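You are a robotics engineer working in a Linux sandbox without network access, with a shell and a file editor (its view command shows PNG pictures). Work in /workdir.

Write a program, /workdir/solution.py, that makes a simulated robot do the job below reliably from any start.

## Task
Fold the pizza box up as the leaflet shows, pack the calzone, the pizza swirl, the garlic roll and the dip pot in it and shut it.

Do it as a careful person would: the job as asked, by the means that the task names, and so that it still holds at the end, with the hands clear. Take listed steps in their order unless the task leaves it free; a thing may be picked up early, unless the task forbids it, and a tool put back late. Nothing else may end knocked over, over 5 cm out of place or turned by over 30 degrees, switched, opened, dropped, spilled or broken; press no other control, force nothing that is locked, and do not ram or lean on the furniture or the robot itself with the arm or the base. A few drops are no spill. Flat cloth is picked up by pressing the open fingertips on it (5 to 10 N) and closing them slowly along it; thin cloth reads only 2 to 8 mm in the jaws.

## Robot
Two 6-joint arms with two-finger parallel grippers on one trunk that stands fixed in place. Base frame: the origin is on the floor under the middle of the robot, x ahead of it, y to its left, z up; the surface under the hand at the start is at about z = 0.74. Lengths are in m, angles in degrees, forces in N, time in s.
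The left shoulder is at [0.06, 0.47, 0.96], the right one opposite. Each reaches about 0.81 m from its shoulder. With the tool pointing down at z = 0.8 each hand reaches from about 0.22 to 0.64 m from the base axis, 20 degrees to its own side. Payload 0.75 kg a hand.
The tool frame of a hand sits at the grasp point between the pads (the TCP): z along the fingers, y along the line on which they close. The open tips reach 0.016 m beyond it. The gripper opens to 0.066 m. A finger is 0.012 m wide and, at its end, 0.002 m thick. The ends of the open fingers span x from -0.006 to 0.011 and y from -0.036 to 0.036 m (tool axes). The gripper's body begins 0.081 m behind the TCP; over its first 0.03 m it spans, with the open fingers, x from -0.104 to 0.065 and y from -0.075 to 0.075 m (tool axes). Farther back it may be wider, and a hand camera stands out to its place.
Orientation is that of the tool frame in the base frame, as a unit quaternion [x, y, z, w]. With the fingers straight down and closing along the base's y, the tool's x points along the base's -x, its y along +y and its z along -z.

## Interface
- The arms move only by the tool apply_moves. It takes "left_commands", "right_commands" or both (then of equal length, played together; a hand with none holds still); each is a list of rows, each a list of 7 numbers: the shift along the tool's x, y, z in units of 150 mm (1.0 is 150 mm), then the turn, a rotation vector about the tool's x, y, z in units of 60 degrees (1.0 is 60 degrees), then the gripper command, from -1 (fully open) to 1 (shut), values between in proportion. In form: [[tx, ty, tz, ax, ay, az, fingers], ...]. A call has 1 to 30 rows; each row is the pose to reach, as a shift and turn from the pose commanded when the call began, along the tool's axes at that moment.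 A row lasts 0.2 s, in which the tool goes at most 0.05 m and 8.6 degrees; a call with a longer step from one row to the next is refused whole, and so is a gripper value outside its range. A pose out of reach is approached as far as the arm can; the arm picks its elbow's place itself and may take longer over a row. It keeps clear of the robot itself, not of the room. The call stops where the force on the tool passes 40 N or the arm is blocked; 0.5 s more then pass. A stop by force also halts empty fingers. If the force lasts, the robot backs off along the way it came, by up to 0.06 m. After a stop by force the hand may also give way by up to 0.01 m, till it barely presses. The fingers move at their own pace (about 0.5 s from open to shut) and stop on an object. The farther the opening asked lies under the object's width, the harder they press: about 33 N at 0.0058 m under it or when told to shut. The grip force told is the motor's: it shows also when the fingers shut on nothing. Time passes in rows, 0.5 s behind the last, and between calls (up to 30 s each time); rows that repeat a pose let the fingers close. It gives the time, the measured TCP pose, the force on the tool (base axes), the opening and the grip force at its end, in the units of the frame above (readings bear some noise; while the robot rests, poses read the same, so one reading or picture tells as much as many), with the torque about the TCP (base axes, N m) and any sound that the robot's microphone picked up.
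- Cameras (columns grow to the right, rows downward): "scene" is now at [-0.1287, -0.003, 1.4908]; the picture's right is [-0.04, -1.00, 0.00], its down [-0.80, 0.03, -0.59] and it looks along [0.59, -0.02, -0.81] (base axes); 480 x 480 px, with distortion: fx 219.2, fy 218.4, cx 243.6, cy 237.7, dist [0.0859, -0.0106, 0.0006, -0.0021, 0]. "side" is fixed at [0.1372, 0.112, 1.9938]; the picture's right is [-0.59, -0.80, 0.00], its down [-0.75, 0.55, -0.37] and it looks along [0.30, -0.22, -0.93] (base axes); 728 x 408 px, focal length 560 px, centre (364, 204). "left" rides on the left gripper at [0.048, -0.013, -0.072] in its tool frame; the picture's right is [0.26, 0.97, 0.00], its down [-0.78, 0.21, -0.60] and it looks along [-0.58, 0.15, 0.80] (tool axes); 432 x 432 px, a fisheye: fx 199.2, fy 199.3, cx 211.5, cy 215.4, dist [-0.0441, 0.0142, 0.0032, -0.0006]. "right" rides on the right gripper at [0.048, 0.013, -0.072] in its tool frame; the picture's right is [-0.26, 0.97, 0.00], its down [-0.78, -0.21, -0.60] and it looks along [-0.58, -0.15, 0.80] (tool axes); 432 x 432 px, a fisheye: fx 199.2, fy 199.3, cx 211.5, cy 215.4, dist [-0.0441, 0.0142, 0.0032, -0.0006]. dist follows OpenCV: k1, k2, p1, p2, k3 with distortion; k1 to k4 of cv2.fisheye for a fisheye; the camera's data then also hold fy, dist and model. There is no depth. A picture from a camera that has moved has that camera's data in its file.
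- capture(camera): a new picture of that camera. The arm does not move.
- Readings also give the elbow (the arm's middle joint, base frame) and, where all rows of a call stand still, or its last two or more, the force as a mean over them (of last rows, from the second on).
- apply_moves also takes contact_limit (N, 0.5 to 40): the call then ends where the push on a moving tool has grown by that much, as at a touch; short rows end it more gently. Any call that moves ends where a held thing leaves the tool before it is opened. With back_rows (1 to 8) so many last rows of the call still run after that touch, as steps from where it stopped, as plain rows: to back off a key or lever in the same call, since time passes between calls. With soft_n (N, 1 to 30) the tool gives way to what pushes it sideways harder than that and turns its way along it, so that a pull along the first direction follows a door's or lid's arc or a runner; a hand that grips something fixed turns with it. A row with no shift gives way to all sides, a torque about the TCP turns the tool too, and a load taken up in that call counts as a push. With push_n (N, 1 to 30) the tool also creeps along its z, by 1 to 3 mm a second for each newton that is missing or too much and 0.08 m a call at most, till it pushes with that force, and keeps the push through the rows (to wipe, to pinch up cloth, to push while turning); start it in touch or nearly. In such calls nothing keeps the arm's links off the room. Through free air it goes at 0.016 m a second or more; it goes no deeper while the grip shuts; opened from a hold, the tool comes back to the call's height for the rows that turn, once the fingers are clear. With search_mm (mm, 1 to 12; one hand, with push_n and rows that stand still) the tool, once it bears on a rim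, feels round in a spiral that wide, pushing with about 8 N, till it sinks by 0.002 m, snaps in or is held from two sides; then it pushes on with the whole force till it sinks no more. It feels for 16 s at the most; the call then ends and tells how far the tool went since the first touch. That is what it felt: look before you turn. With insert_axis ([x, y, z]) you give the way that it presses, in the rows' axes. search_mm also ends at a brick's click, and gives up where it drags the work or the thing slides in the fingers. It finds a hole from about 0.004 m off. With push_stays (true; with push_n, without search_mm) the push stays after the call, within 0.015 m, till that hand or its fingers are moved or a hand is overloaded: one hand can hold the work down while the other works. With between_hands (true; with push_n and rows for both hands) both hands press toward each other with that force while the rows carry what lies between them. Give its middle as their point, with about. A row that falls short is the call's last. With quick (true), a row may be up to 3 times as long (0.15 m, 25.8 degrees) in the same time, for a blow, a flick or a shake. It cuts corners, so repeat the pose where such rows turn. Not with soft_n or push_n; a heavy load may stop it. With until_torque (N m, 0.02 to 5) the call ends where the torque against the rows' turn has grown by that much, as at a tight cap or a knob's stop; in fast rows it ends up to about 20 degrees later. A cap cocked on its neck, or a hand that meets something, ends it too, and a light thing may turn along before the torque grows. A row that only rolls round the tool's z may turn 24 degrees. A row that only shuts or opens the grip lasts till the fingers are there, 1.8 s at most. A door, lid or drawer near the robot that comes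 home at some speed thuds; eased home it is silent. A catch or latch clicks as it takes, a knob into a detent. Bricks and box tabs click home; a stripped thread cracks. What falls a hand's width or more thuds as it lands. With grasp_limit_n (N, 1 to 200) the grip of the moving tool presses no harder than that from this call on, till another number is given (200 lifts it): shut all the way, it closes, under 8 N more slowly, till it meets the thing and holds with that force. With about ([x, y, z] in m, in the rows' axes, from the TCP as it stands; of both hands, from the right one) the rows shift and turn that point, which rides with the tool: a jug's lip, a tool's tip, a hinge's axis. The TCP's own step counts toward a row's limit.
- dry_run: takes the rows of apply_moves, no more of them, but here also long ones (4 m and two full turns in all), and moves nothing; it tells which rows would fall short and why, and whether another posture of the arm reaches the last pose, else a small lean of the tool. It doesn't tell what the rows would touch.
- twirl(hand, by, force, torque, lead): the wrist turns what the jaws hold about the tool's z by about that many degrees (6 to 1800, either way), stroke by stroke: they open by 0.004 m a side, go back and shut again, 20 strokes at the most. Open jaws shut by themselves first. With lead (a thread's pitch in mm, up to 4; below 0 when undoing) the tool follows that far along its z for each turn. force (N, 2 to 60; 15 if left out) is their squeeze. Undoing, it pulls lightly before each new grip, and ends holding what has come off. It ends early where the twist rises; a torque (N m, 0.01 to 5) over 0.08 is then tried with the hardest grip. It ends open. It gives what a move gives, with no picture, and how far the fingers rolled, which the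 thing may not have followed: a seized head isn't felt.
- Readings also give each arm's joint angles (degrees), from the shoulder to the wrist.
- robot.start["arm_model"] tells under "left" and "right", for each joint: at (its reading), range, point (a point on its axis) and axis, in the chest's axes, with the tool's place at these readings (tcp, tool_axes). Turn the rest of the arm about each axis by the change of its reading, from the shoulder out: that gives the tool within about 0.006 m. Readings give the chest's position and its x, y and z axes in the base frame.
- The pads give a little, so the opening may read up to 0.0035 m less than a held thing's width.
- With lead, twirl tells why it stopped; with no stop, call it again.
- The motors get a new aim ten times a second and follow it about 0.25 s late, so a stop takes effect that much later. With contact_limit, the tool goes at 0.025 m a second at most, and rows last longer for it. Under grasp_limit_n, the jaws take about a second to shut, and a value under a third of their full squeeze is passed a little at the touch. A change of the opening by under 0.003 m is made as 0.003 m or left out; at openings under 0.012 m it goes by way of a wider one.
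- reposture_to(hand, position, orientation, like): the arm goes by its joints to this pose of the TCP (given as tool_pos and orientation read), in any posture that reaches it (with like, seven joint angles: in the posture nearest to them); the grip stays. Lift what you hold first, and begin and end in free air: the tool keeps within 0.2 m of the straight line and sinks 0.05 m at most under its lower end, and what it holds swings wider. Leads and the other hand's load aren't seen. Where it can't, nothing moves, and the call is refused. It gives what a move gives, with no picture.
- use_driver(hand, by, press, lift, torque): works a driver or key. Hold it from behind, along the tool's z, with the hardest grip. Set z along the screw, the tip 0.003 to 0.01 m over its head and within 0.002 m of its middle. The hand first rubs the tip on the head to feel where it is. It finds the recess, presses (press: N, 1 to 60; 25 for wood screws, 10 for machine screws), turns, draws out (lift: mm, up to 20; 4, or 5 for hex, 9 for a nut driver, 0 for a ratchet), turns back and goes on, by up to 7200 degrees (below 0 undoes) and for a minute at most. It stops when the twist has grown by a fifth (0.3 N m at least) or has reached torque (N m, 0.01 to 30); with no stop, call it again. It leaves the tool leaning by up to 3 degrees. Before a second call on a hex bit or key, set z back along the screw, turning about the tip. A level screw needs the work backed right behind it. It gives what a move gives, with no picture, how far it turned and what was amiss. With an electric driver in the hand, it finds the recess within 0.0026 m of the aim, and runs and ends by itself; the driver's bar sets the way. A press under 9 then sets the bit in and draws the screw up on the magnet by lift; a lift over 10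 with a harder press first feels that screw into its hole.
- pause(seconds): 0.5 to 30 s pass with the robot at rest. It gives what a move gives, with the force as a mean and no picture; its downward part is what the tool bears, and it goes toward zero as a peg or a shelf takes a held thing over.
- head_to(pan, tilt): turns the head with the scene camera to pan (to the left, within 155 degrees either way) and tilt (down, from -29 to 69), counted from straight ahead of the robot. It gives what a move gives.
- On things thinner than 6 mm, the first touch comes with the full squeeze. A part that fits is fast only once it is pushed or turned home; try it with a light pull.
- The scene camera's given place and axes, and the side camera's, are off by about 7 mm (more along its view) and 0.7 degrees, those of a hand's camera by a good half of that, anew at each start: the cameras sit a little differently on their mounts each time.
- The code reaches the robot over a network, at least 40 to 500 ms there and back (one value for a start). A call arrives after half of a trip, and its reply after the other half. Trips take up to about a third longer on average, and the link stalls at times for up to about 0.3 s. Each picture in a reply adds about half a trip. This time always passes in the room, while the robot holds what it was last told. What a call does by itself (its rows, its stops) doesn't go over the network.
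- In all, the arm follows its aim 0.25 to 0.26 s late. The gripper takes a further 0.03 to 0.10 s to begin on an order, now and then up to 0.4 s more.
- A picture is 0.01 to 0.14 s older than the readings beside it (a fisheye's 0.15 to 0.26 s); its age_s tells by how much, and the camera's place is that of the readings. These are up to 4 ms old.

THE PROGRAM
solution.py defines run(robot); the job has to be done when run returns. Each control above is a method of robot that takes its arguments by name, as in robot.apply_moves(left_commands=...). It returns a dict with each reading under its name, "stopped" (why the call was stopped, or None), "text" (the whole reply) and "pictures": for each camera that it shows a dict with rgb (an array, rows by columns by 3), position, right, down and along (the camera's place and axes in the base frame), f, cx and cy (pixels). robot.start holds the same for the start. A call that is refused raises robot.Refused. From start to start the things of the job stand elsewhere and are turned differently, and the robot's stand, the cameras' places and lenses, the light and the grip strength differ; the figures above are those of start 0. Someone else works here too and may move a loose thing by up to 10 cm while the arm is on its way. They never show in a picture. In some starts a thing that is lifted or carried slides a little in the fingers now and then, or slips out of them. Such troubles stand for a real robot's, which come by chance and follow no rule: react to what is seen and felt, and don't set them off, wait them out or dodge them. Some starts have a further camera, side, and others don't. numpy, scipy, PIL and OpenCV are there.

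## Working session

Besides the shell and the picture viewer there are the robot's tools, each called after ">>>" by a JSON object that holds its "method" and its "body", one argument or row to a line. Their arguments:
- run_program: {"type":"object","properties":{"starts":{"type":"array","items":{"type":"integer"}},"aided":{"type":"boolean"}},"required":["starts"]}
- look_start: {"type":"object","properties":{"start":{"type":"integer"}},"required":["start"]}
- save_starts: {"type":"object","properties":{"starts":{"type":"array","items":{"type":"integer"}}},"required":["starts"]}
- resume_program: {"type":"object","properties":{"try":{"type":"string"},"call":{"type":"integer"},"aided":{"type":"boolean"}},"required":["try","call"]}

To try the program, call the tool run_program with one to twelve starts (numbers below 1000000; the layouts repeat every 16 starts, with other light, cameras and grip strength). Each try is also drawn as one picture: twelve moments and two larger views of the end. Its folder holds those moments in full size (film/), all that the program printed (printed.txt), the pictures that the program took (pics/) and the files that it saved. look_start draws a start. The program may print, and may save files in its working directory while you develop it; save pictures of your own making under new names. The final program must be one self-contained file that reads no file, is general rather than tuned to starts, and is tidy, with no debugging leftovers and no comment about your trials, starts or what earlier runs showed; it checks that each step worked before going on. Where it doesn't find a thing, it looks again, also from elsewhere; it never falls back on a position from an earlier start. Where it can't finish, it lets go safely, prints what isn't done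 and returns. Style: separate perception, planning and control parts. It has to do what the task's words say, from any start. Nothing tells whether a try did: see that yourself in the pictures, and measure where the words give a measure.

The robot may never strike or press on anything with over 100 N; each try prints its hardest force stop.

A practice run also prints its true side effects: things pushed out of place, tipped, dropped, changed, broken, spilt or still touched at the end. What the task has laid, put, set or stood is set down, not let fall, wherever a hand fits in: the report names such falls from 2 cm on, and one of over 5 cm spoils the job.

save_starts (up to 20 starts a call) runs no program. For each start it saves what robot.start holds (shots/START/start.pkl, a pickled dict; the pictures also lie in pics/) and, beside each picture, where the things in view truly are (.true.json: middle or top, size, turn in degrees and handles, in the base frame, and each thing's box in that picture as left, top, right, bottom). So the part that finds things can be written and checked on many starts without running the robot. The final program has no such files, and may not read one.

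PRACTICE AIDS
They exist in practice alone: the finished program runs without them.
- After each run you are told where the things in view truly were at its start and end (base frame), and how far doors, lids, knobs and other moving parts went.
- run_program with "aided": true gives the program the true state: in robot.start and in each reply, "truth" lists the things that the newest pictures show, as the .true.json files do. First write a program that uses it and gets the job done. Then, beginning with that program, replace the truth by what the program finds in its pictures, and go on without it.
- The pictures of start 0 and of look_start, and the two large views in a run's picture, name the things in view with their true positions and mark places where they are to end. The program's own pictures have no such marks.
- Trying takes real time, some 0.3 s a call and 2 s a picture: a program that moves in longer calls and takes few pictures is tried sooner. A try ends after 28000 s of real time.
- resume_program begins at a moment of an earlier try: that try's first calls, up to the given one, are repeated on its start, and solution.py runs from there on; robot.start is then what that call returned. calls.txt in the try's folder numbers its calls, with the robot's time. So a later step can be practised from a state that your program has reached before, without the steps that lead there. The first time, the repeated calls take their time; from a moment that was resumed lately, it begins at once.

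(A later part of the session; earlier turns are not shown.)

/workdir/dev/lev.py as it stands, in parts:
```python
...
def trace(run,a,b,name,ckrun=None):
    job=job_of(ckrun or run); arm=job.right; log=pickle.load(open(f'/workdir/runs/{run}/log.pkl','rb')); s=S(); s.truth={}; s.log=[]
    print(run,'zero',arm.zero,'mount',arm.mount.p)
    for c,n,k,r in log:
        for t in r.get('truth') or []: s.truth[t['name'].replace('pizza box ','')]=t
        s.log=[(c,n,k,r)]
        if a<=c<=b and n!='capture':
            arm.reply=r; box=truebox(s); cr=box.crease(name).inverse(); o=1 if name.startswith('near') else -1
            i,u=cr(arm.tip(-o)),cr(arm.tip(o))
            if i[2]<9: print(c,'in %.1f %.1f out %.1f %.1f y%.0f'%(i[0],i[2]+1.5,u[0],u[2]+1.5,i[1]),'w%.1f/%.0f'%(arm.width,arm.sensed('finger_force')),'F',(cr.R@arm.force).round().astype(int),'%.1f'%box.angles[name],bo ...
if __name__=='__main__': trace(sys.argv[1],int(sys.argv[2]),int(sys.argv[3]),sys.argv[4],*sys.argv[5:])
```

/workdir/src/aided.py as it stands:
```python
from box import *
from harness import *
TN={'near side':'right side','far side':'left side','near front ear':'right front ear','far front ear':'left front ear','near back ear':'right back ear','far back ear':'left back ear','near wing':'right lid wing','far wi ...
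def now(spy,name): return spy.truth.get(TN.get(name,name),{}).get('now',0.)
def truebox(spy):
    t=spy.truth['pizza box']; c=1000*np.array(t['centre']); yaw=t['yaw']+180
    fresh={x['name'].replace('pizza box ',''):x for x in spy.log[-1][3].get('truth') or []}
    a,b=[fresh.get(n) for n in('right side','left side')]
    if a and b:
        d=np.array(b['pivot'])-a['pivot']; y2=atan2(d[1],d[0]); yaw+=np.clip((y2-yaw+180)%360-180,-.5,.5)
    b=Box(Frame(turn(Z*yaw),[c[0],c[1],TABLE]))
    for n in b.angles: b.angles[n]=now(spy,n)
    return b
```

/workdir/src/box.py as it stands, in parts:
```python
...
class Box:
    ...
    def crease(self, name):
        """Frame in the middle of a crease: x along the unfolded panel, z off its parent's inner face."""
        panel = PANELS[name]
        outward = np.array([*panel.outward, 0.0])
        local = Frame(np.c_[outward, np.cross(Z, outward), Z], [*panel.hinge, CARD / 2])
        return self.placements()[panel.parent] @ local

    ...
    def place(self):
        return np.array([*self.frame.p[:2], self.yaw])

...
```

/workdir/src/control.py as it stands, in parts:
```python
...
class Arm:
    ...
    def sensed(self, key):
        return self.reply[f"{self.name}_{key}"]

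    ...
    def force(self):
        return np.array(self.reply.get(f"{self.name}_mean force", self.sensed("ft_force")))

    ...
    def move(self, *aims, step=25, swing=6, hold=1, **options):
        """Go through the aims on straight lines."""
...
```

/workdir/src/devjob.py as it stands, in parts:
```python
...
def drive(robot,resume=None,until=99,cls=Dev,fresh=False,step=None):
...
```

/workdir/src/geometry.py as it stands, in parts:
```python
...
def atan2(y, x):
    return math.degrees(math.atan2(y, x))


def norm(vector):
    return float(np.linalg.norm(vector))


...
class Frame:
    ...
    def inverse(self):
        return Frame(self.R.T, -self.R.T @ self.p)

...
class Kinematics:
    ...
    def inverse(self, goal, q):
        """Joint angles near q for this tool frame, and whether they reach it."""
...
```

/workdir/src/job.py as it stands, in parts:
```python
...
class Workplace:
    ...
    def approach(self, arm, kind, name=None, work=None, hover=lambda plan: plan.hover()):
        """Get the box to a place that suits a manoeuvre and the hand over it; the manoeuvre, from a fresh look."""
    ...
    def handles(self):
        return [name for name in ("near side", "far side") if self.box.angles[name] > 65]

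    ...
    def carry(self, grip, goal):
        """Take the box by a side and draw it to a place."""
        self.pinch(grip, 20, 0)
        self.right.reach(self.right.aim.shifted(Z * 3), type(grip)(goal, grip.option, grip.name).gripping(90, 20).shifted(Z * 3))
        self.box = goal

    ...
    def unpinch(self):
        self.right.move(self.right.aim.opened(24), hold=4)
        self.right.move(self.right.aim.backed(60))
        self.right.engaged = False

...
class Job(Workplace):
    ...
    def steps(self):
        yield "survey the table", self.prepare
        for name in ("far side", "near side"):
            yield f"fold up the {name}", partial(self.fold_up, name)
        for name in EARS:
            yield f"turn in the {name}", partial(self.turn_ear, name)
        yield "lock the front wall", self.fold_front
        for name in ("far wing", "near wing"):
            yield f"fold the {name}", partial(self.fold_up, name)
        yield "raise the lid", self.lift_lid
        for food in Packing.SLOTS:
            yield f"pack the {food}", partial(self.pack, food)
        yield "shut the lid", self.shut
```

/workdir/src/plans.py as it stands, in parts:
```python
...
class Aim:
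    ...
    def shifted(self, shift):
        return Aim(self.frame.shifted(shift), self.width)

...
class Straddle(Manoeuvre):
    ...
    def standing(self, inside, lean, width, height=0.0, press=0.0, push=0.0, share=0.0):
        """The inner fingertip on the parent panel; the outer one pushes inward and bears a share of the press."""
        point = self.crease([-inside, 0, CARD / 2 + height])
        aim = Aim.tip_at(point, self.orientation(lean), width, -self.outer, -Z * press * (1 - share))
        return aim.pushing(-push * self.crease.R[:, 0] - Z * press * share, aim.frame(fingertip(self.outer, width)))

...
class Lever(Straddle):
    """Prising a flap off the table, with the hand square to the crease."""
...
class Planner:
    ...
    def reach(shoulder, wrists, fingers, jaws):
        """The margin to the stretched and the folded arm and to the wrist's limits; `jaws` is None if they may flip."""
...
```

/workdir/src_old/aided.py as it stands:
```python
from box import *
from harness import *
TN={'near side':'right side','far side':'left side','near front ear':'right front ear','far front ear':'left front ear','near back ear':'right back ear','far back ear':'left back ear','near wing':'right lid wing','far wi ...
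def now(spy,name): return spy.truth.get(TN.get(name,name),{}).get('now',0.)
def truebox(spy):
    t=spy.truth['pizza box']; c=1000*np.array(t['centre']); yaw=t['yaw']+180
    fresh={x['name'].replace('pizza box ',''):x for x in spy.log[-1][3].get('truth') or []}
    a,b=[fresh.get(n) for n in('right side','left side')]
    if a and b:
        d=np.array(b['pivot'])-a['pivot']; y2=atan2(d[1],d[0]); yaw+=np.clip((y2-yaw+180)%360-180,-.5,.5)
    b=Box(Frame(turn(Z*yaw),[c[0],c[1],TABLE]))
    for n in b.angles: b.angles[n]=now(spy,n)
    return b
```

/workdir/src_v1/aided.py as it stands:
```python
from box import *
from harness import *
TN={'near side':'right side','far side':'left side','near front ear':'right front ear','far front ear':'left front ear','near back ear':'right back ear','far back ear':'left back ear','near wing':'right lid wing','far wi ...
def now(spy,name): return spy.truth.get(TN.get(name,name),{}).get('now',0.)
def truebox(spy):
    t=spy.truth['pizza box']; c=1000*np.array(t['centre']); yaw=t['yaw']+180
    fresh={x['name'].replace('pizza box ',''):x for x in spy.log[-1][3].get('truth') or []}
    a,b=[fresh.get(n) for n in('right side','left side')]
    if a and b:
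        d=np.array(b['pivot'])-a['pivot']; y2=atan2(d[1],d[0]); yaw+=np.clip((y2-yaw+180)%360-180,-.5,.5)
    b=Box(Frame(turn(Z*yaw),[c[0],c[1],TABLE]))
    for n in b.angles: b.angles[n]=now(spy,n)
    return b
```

```bash
cd /workdir; grep -n "done lock" runs/061_start19/detail.txt; cat > src/exp.py <<'E'
from devjob import *
class Exp(Dev):
    NAME='far wing'
    def trial(self,name,press=22,top=22,grip=12,push=4,drag=0,inside=18,share=.3,leans=(0,2.5,5,7.5,10,12.5)):
        arm=self.right; t=truebox(self.robot); self.box=Box(t.frame,self.box.angles)
        plan=Lever(self.box,0,name); reach=plan.length; inside=min(inside,OPEN-4-reach)
        width,floor=reach+inside+4,plan.length+1
        lean=-atan2(CARD,width); z0=None
        def st():
            o=plan.crease.inverse()(arm.tip(plan.outer)); a=now(self.robot,name)
            return '%.0f(%.1f w%.0f/%.0f F%.0f)'%(a,o[2]-z0-reach*sin(a),arm.width,arm.sensed('finger_force'),arm.force[2])
        out=[]
        arm.reach(plan.standing(inside, lean, width, 12))
        arm.reach(plan.standing(inside, lean, width, 6), step=10)
        try:
            arm.move(plan.standing(inside, lean, width), plan.standing(inside, lean, width, -1, press, 0, share), step=3, hold=3)
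            arm.move(replace(plan.standing(inside, lean, width, -1, press, 4, share), width=floor), hold=5, grasp_limit_n=11); z0=plan.crease.inverse()(arm.tip(plan.outer))[2]
            inside = min(inside, -plan.crease.inverse()(arm.tip(-plan.outer))[0])
            for k,lean in enumerate(leans):
                s=min(1,(k+1)/2)
                arm.move(replace(plan.standing(inside+drag*k, lean, arm.width, -1, press+(top-press)*s, 4+(push-4)*s), width=floor), swing=1.3, hold=0, grasp_limit_n=grip if k else 11); out.append(st())
                if now(self.robot,name)>=16.5 or arm.width<floor+.7: break
        except Failure as e: out.append('stop')
        with suppress(Failure): arm.move(plan.standing(inside, lean-2, arm.width, 1), hold=0)
        with suppress(Failure): arm.move(plan.standing(inside, 0, 64, 3), plan.standing(inside, 0, 64, 14), hold=1)
        d=truebox(self.robot).place-self.box.place
        return ' '.join(out[1:])+' -> %.1f d%s'%(now(self.robot,name),np.round(d[:2]))
    def go(self):
        name=self.NAME
        self.approach(self.right,Lever,name); home=self.box
        for kw in [{},dict(drag=.8),dict(push=8),dict(grip=16),dict(top=31),dict(top=31,grip=16),dict(top=31,grip=16,drag=.8),dict(top=31,grip=20,push=8),dict(top=31,grip=16,push=8,drag=.5),{}]:
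            print(*['%s=%s'%x for x in kw.items()],':',self.trial(name,**kw))
            if norm(self.box.place[:2]-home.place[:2])>18:
                self.right.move(self.right.aim.shifted(Z*90)); self.box=Box(truebox(self.robot).frame,self.box.angles)
                g=self.approach(self.right,Straddle,'far side',work=[]); self.carry(g,home); self.right.move(self.right.aim.shifted(-Z*3)); self.unpinch()
                self.approach(self.right,Lever,name,[])
    def steps(self): yield 'exp',self.go
E
cat > solution.py <<'E'
import sys; sys.path.insert(0,'/workdir/src')
from exp import *
def run(robot): drive(robot,resume='061_start19/ck_8.pkl',cls=Exp,step=0)
E
```

```text
69:745 t1436 done lock the front wall
```

>>> {"method": "resume_program", "body": {
  "try": "061_start19",
  "call": 745,
  "aided": true
}}

```text
start 19: the program ran to its end; ended at 1732 s after 204 calls; force stops 0; side effects: none; picture: runs/062_start19/film.png
truly, at the start (base frame, m): pizza box middle [0.374, -0.164, 0.741], turned 170.0 degrees; calzone middle [0.332, 0.126, 0.762], turned -81.0 degrees; pizza box inside top [0.374, -0.165, 0.743], turned 170.0 degrees; pizza swirl middle [0.412, 0.131, 0.76], turned -47.0 degrees; garlic roll middle [0.492, 0.135, 0.762], turned -87.0 degrees; dip pot middle [0.57, 0.139, 0.762], turned -77.0 degrees; folded class t-shirt middle [0.426, 0.323, 0.791], turned -90.0 degrees; cooling board middle [0.452, 0.133, 0.745], turned -87.0 degrees; folded class t-shirt middle [0.428, 0.33, 0.771], turned -89.0 degrees; folded class t-shirt middle [0.416, 0.324, 0.75], turned -91.0 degrees; pizza box right front ear middle [0.281, -0.024, 0.741], turned to -0.0 degrees (shut 90.0, open 0.0); pizza box right side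 middle [0.26, -0.144, 0.741], turned to 0.0 degrees (shut 90.0, open 0.0); pizza box front wall middle [0.395, -0.045, 0.741], turned to -0.0 degrees (shut 90.0, open 0.0); pizza box inner wall middle [0.404, 0.009, 0.741], turned to 0.0 degrees (shut 90.0, open 0.0); pizza box wall top middle [0.399, -0.018, 0.741], turned to -0.0 degrees (shut 90.0, open 0.0); pizza box right back ear middle [0.24, -0.263, 0.741], turned to 0.0 degrees (shut 90.0, open 0.0)
truly, at the end (base frame, m): pizza box middle [0.386, -0.086, 0.741], turned 163.0 degrees; calzone middle [0.332, 0.129, 0.762], turned -81.0 degrees; pizza box inside top [0.385, -0.088, 0.743], turned 163.0 degrees; pizza swirl middle [0.412, 0.133, 0.76], turned -47.0 degrees; garlic roll middle [0.492, 0.137, 0.762], turned -87.0 degrees; dip pot middle [0.57, 0.14, 0.762], turned -77.0 degrees; pizza box left lid wing middle [0.418, -0.346, 0.742], turned to 0.1 degrees (shut 90.0, open 0.0); pizza box lid middle [0.318, -0.312, 0.741], turned to -0.0 degrees (shut 90.0, open 0.0); pizza box lid flap middle [0.286, -0.419, 0.742], turned to 0.7 degrees (shut 90.0, open 0.0); pizza box left back ear middle [0.42, -0.198, 0.765], turned to 82.1 degrees (shut 90.0, open 0.0); pizza box back wall middle [0.351, -0.202, 0.741], turned to 0.0 degrees (shut 90.0, open 0.0); pizza box right lid wing middle [0.216, -0.285, 0.742], turned to 0.6 degrees (shut 90.0, open 0.0); pizza box right back ear middle [0.296, -0.159, 0.766], turned to 85.2 degrees (shut 90.0, open 0.0); pizza box left side middle [0.473, -0.113, 0.766], turned to 90.1 degrees (shut 90.0, open 0.0); folded class t-shirt middle [0.426, 0.323, 0.791], turned -90.0 degrees; pizza box right side middle [0.298, -0.06, 0.766], turned to 88.9 degrees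 (shut 90.0, open 0.0)
truly, parts that move: pizza box right front ear turns from 90 (shut) to 0 (open) degrees: -0 at the start, -28.6 to 159.4 on the way, 89.6 at the end; pizza box right side turns from 90 (shut) to 0 (open) degrees: 0 at the start, 0 to 148.3 on the way, 88.9 at the end; pizza box front wall turns from 90 (shut) to 0 (open) degrees: -0 at the start, -0.6 to 90.8 on the way, 89.5 at the end; pizza box inner wall turns from 90 (shut) to 0 (open) degrees: 0 at the start, 0 to 109.4 on the way, 97.5 at the end; pizza box wall top turns from 90 (shut) to 0 (open) degrees: -0 at the start, -0.2 to 97.8 on the way, 81.5 at the end; pizza box right back ear turns from 90 (shut) to 0 (open) degrees: 0 at the start, -29.3 to 161.8 on the way, 85.2 at the end; pizza box back wall turns from 90 (shut) to 0 (open) degrees: -0 at the start, -0.7 to 1.2 on the way, 0 at the end; pizza box lid flap turns from 90 (shut) to 0 (open) degrees: 0 at the start, 0 to 0.7 on the way, 0.7 at the end
: 7(-0.1 w59/10 F7) 10(0.2 w59/10 F8) 0(7.2 w42/0 F10) 0(9.5 w42/0 F6) 0(11.1 w42/0 F8) -> 0.1 d[-5.  4.]
drag=0.8 : 7(0.2 w59/9 F8) 11(-0.0 w59/10 F8) 0(7.0 w41/0 F9) -> 0.1 d[-5.  3.]
push=8 : 5(0.2 w57/10 F7) 9(0.1 w56/10 F10) 12(0.7 w56/10 F9) 0(8.5 w43/0 F11) 0(11.0 w41/0 F9) -> 0.1 d[-12.   7.]
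grip=16 : 0(4.3 w41/0 F8) -> 0.4 d[-5.  4.]
top=31 : 9(-0.3 w62/10 F12) 12(-0.1 w61/10 F14) 0(6.7 w41/0 F17) -> 0.2 d[-3.  2.]
top=31 grip=16 : 6(0.9 w50/7 F12) 1(5.3 w40/0 F11) -> 1.2 d[-10.   4.]
top=31 grip=16 drag=0.8 : 8(-0.1 w51/9 F11) 11(-0.0 w50/14 F12) 14(-0.2 w50/13 F10) 0(9.4 w40/0 F10) -> 0.1 d[-9.  5.]
top=31 grip=20 push=8 : 5(0.5 w44/13 F13) 7(0.7 w44/12 F12) 10(0.8 w44/12 F13) 12(0.9 w44/12 F14) 0(10.5 w39/0 F15) -> 0.1 d[-13.  10.]
top=31 grip=16 push=8 drag=0.5 : 5(0.4 w53/15 F12) 8(0.9 w51/16 F12) 10(0.9 w50/15 F13) 14(1.0 w50/14 F14) 0(10.3 w40/0 F16) -> 0.1 d[-11.   7.]
: 8(0.2 w61/10 F5) 11(0.4 w61/10 F8) 0(8.3 w46/0 F8) 0(10.3 w42/0 F5) 0(12.0 w42/0 F4) -> 0.1 d[-3.  5.]
949 t1732 END exp  | nFE=90 nS=89 FW=90 IW=98 WT=82 nBE=85 fBE=82 fFE=90 fS=90 box 386 -86 741 yaw -17 tilt 0
wall 143
```

```bash
cd /workdir; python - <<'E'
s=open('src/exp.py').read()
i=s.index('for kw in [');j=s.index(']:\n',i)
s=s[:i]+'for kw in [dict(top=50,grip=8),dict(top=50,grip=12),dict(top=50,grip=16),dict(top=50,grip=16,drag=.8),dict(top=50,grip=20,drag=.5),dict(top=55,grip=25,drag=.5),dict(top=50,grip=16,share=.8),dict(top=50,grip=16,inside=22,press=28)'+s[j:]
s=s.replace("grasp_limit_n=11); z0","grasp_limit_n=min(11,grip)); z0").replace("grip if k else 11","grip if k else min(11,grip)").replace(">=16.5",">=17.5")
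open('src/exp.py','w').write(s)
E
```

```text
(no output)
```

>>> {"method": "resume_program", "body": {
  "try": "061_start19",
  "call": 745,
  "aided": true
}}

```text
start 19: the program ran to its end; ended at 1645 s after 144 calls; force stops 2, the hardest at 40 N; side effects: none; picture: runs/063_start19/film.png
truly, at the start (base frame, m): pizza box middle [0.374, -0.164, 0.741], turned 170.0 degrees; calzone middle [0.332, 0.126, 0.762], turned -81.0 degrees; pizza box inside top [0.374, -0.165, 0.743], turned 170.0 degrees; pizza swirl middle [0.412, 0.131, 0.76], turned -47.0 degrees; garlic roll middle [0.492, 0.135, 0.762], turned -87.0 degrees; dip pot middle [0.57, 0.139, 0.762], turned -77.0 degrees; folded class t-shirt middle [0.426, 0.323, 0.791], turned -90.0 degrees; cooling board middle [0.452, 0.133, 0.745], turned -87.0 degrees; folded class t-shirt middle [0.428, 0.33, 0.771], turned -89.0 degrees; folded class t-shirt middle [0.416, 0.324, 0.75], turned -91.0 degrees; pizza box right front ear middle [0.281, -0.024, 0.741], turned to -0.0 degrees (shut 90.0, open 0.0); pizza box right side middle [0.26, -0.144, 0.741], turned to 0.0 degrees (shut 90.0, open 0.0); pizza box front wall middle [0.395, -0.045, 0.741], turned to -0.0 degrees (shut 90.0, open 0.0); pizza box inner wall middle [0.404, 0.009, 0.741], turned to 0.0 degrees (shut 90.0, open 0.0); pizza box wall top middle [0.399, -0.018, 0.741], turned to -0.0 degrees (shut 90.0, open 0.0); pizza box right back ear middle [0.24, -0.263, 0.741], turned to 0.0 degrees (shut 90.0, open 0.0)
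truly, at the end (base frame, m): pizza box middle [0.392, -0.093, 0.741], turned 164.0 degrees; calzone middle [0.332, 0.129, 0.762], turned -81.0 degrees; pizza box inside top [0.392, -0.094, 0.743], turned 164.0 degrees; pizza swirl middle [0.412, 0.133, 0.76], turned -47.0 degrees; garlic roll middle [0.492, 0.137, 0.762], turned -87.0 degrees; dip pot middle [0.57, 0.14, 0.762], turned -77.0 degrees; pizza box left lid wing middle [0.426, -0.352, 0.743], turned to 5.3 degrees (shut 90.0, open 0.0); pizza box lid middle [0.326, -0.32, 0.741], turned to 0.0 degrees (shut 90.0, open 0.0); pizza box lid flap middle [0.294, -0.426, 0.742], turned to 0.4 degrees (shut 90.0, open 0.0); pizza box left back ear middle [0.427, -0.204, 0.766], turned to 82.0 degrees (shut 90.0, open 0.0); pizza box back wall middle [0.358, -0.209, 0.741], turned to -0.0 degrees (shut 90.0, open 0.0); pizza box right lid wing middle [0.223, -0.293, 0.742], turned to 1.0 degrees (shut 90.0, open 0.0); pizza box right back ear middle [0.303, -0.166, 0.766], turned to 85.2 degrees (shut 90.0, open 0.0); pizza box left side middle [0.48, -0.119, 0.766], turned to 89.7 degrees (shut 90.0, open 0.0); pizza box leaflet middle [0.686, -0.192, 0.873], turned -107.0 degrees; folded class t-shirt middle [0.426, 0.323, 0.791], turned -90.0 degrees
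truly, parts that move: pizza box right front ear turns from 90 (shut) to 0 (open) degrees: -0 at the start, -0 to -0 on the way, -0 at the end; pizza box right side turns from 90 (shut) to 0 (open) degrees: 0 at the start, 0 to 89 on the way, 88.9 at the end; pizza box front wall turns from 90 (shut) to 0 (open) degrees: -0 at the start, -0 to 89.5 on the way, 89.5 at the end; pizza box inner wall turns from 90 (shut) to 0 (open) degrees: 0 at the start, 0 to 97.6 on the way, 97.5 at the end; pizza box wall top turns from 90 (shut) to 0 (open) degrees: -0 at the start, -0 to 81.5 on the way, 81.5 at the end; pizza box right back ear turns from 90 (shut) to 0 (open) degrees: 0 at the start, 0 to 85.2 on the way, 85.2 at the end; pizza box left side turns from 90 (shut) to 0 (open) degrees: 89.1 at the start, 89.1 to 89.7 on the way, 89.7 at the end; pizza box left back ear turns from 90 (shut) to 0 (open) degrees: 82 at the start, 82 to 82 on the way, 82 at the end
top=50 grip=8 :  -> -0.0 d[-10.   5.]
top=50 grip=12 : 9(0.0 w59/10 F25) 12(-0.1 w59/10 F24) 15(0.2 w58/10 F23) 0(9.2 w41/0 F25) -> 0.3 d[0. 1.]
top=50 grip=16 : 9(-0.4 w60/16 F26) 12(-0.0 w60/14 F22) 16(-0.1 w60/14 F22) 1(8.7 w42/0 F23) 1(10.8 w41/0 F20) -> 1.0 d[-1.  1.]
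top=50 grip=16 drag=0.8 : 10(-0.8 w59/16 F24) 13(-0.8 w59/15 F22) 16(-0.6 w59/14 F22) 20(-0.5 w58/16 F21) -> 3.5 d[-2.  2.]
top=50 grip=20 drag=0.5 : 12(-2.6 w56/18 F23) 16(-2.8 w56/17 F19) 18(-2.8 w56/19 F22) -> 4.3 d[-7.  4.]
STOP 842 stopped in row 1 (right hand): the force on the tool passed its limit at 40 N (the readings are from after the
top=55 grip=25 drag=0.5 : 13(-3.5 w56/23 F28) 17(-3.6 w55/22 F23) 20(-3.3 w55/21 F24) -> 4.7 d[0. 2.]
STOP 875 stopped in row 1 (right hand): the force on the tool passed its limit at 40 N (the readings are from after the
top=50 grip=16 share=0.8 : 13(-3.3 w52/16 F25) 16(-3.2 w52/15 F22) 19(-3.5 w51/15 F23) -> 5.0 d[-5.  2.]
top=50 grip=16 inside=22 press=28 : 14(-3.5 w61/15 F24) 18(-3.5 w61/14 F23) -> 5.3 d[-3.  1.]
889 t1645 END exp  | nFE=90 nS=89 FW=90 IW=98 WT=82 nBE=85 fW=5 nW=1 fBE=82 fFE=90 fS=90 box 392 -93 741 yaw -16 tilt 0
wall 119
```

```bash
cd /workdir; wc -l src/*.py; ls runs | tail -12; cat solution.py
```

```text
    13 src/aided.py
   111 src/box.py
    79 src/calib.py
   220 src/control.py
    54 src/devjob.py
    37 src/exp.py
     1 src/food.py
   133 src/geometry.py
    39 src/harness.py
   555 src/job.py
   506 src/plans.py
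   101 src/room.py
   275 src/vision.py
  2124 total
057_start0
058_start0
059_start0
060_start0
061_start19
061_start24
061_start26
061_start27
061_start29
061_start30
062_start19
063_start19
import sys; sys.path.insert(0,'/workdir/src')
from exp import *
def run(robot): drive(robot,resume='061_start19/ck_8.pkl',cls=Exp,step=0)
```

```bash
cd /workdir; cat src/geometry.py src/box.py
```

```text
import math
import re
from contextlib import suppress
from dataclasses import dataclass, field, replace
from functools import partial

import cv2
import numpy as np
from scipy.spatial.transform import Rotation

# ---------------------------------------------------------------------------
# Geometry. Lengths are in millimetres, angles in degrees, forces in newtons.
# ---------------------------------------------------------------------------

X, Y, Z = np.eye(3)
TABLE = 740.0


class Failure(Exception):
    """A step that could not be completed."""


def sin(angle):
    return math.sin(math.radians(angle))


def cos(angle):
    return math.cos(math.radians(angle))


def atan2(y, x):
    return math.degrees(math.atan2(y, x))


def norm(vector):
    return float(np.linalg.norm(vector))


def unit(vector):
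    return np.asarray(vector, float) / norm(vector)


def turn(vector):
    """Rotation matrix of a rotation vector."""
    angle = math.sqrt(vector[0] ** 2 + vector[1] ** 2 + vector[2] ** 2)
    if angle < 1e-12:
        return np.eye(3)
    x, y, z = vector[0] / angle, vector[1] / angle, vector[2] / angle
    cross = np.array([[0, -z, y], [z, 0, -x], [-y, x, 0]])
    return np.eye(3) + sin(angle) * cross + (1 - cos(angle)) * cross @ cross


def turn_vector(matrix):
    return Rotation.from_matrix(matrix).as_rotvec(degrees=True)


class Frame:
    """A rigid placement: axes as the columns of R, origin p."""

    def __init__(self, R=None, p=None):
        self.R = np.eye(3) if R is None else np.asarray(R, float)
        self.p = np.zeros(3) if p is None else np.asarray(p, float)

    def __matmul__(self, other):
        return Frame(self.R @ other.R, self.R @ other.p + self.p)

    def __call__(self, points):
        return np.asarray(points, float) @ self.R.T + self.p

    def inverse(self):
        return Frame(self.R.T, -self.R.T @ self.p)

    def shifted(self, shift):
        return Frame(self.R, self.p + shift)

    @staticmethod
    def about(point, vector):
        R = turn(vector)
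        return Frame(R, point - R @ point)


UPPER_ARM, FOREARM, WRIST = 306.0, 300.0, 200.0


def link_slopes(away):
    """The slopes in radians of the upper arm and the forearm, for wrists at these offsets from the shoulder."""
    distance = np.linalg.norm(away, axis=-1)
    return [np.arcsin(away[..., 2] / distance)
            + sign * np.arccos(np.clip((distance ** 2 + own ** 2 - other ** 2) / (2 * own * distance), -1, 1))
            for sign, own, other in ((1, UPPER_ARM, FOREARM), (-1, FOREARM, UPPER_ARM))]


class Kinematics:
    """Forward and inverse kinematics of one arm."""

    JOINTS = [0, 1, 3, 4, 5, 6]

    def __init__(self, model, chest):
        self.at = np.array(model["at"])[self.JOINTS]
        self.limits = np.array(model["range"])[self.JOINTS]
        self.points = chest(1000 * np.array(model["point"])[self.JOINTS])
        self.axes = np.array([unit(a) for a in np.array(model["axis"])[self.JOINTS]]) @ chest.R.T
        axes = Rotation.from_matrix(np.array(model["tool_axes"]).T).as_matrix()
        self.tool = chest @ Frame(axes, 1000 * np.array(model["tcp"]))

    def chain(self, q):
        """The tool's frame, and each joint's place and axis."""
        frame, points, axes = Frame(), [], []
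        for point, axis, angle in zip(self.points, self.axes, q - self.at):
            points.append(frame(point))
            axes.append(frame.R @ axis)
            frame = frame @ Frame.about(point, axis * angle)
        return frame @ self.tool, np.array(points), np.array(axes)

    def forward(self, q):
        return self.chain(q)[0]

    def jacobian(self, q):
        """The tool's frame and its change per radian of each joint (metres, radians)."""
        tool, points, axes = self.chain(q)
        return tool, np.vstack([np.cross(axes, (tool.p - points) / 1000).T, axes.T])

    def inverse(self, goal, q):
        """Joint angles near q for this tool frame, and whether they reach it."""
        for _ in range(40):
            tool, J = self.jacobian(q)
            error = np.r_[(goal.p - tool.p) / 1000, np.radians(turn_vector(goal.R @ tool.R.T))]
            if norm(error) < 2e-6:
                break
            step = np.linalg.solve(J.T @ J + 1e-6 * np.eye(6), J.T @ error)
            step *= min(1, 0.3 / np.abs(step).max())
            q = np.clip(q + np.degrees(step), *self.limits.T)
        return q, norm(error) < 5e-4
from geometry import *

# ---------------------------------------------------------------------------
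# The box. Its frame has its origin on the table under the middle of the base,
# x towards the far side wall and y towards the front wall.
# ---------------------------------------------------------------------------

CARD = 3.0
CURL = ("wall top", "inner wall")


def mirrored(outline):
    return [(-x, y) for x, y in outline][::-1]


def symmetric(half):
    return half + mirrored(half)


@dataclass
class Panel:
    """A panel of the flat blank: where it hinges, which way and how far it extends, its outline."""

    parent: str | None
    hinge: tuple
    outward: tuple
    length: float
    outline: list


def blank_panels():
    side = [(91.5, -93), (139.6, -93), (139.6, 93), (91.5, 93)]
    front_ear = [(94.3, 93), (138.2, 93), (138.2, 133), (128, 152), (94.3, 152)]
    back_ear = [(94.3, -147), (128, -147), (138.2, -129), (138.2, -93), (94.3, -93)]
    wing = [(86.2, -321), (126, -306), (126, -193), (120, -178), (112, -166), (103, -156.5), (94, -151), (86.2, -149)]
    inner = [(87.5, 151.3), (87, 198.5), (67, 198.5), (66, 201.2), (35, 201.2), (34, 198.5)]
    panels = {
        "base": Panel(None, (0, 0), (1, 0), 0, symmetric([(91.5, -96.5), (91.5, 96.5)])),
        "front wall": Panel("base", (0, 96.5), (0, 1), 48.2, symmetric([(92.5, 96.5), (92.5, 144.7)])),
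        "wall top": Panel("front wall", (0, 144.7), (0, 1), 6.6, symmetric([(89, 144.7), (89, 151.3)])),
        "inner wall": Panel("wall top", (0, 151.3), (0, 1), 47.2, symmetric(inner)),
        "back wall": Panel("base", (0, -96.5), (0, -1), 47.5, symmetric([(91.5, -144), (91.5, -96.5)])),
        "lid": Panel("back wall", (0, -144), (0, -1), 184, symmetric([(86.2, -328), (86.2, -144)])),
        "flap": Panel("lid", (0, -328), (0, -1), 39, symmetric([(69, -367), (81, -328)])),
    }
    for end, s, shape in (("far", 1, list), ("near", -1, mirrored)):
        panels[f"{end} side"] = Panel("base", (s * 91.5, 0), (s, 0), 48.1, shape(side))
        panels[f"{end} front ear"] = Panel(f"{end} side", (s * 116, 93), (0, 1), 59, shape(front_ear))
        panels[f"{end} back ear"] = Panel(f"{end} side", (s * 116, -93), (0, -1), 54, shape(back_ear))
        panels[f"{end} wing"] = Panel("lid", (s * 86.2, -250), (s, 0), 39.8, shape(wing))
    return panels


PANELS = blank_panels()


@dataclass
class Box:
    """Where the box is and how far each crease is folded; `unsure` holds the span of each angle that has to be seen again."""

    frame: Frame
    angles: dict = field(default_factory=lambda: {name: 0.0 for name in PANELS if name != "base"})
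    unsure: dict = field(default_factory=dict)

    def placements(self):
        """For each panel, the frame that carries points of the flat blank to their present places."""
        frames = {"base": self.frame}
        for name, panel in PANELS.items():
            if panel.parent:
                axis = np.array([panel.outward[1], -panel.outward[0], 0.0])
                frames[name] = frames[panel.parent] @ Frame.about(np.array([*panel.hinge, CARD / 2]), axis * self.angles[name])
        return frames

    def crease(self, name):
        """Frame in the middle of a crease: x along the unfolded panel, z off its parent's inner face."""
        panel = PANELS[name]
        outward = np.array([*panel.outward, 0.0])
        local = Frame(np.c_[outward, np.cross(Z, outward), Z], [*panel.hinge, CARD / 2])
        return self.placements()[panel.parent] @ local

    def folded(self, **angles):
        """The box with these angles known; the curl is that of the wall top and the inner wall alike."""
        angles = {name.replace("_", " "): angle for name, angle in angles.items()}
        angles |= dict.fromkeys(CURL, angles.pop("curl")) if "curl" in angles else {}
        settled = set(angles) | ({"curl"} if CURL[0] in angles else set())
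        return Box(self.frame, self.angles | angles, {name: span for name, span in self.unsure.items() if name not in settled})

    def loosened(self, spans):
        return replace(self, unsure=self.unsure | spans)

    def angle(self, name):
        return np.mean([self.angles[part] for part in CURL]) if name == "curl" else self.angles[name]

    def known(self):
        """The panels that hang on no unsure crease."""
        names = ["base"]
        for name, panel in PANELS.items():
            if panel.parent in names and ("curl" if name in CURL else name) not in self.unsure:
                names.append(name)
        return names

    @property
    def yaw(self):
        return atan2(self.frame.R[1, 0], self.frame.R[0, 0])

    @property
    def place(self):
        return np.array([*self.frame.p[:2], self.yaw])

    def at(self, place):
        return replace(self, frame=Frame(turn(Z * place[2]), [*place[:2], TABLE]))
```

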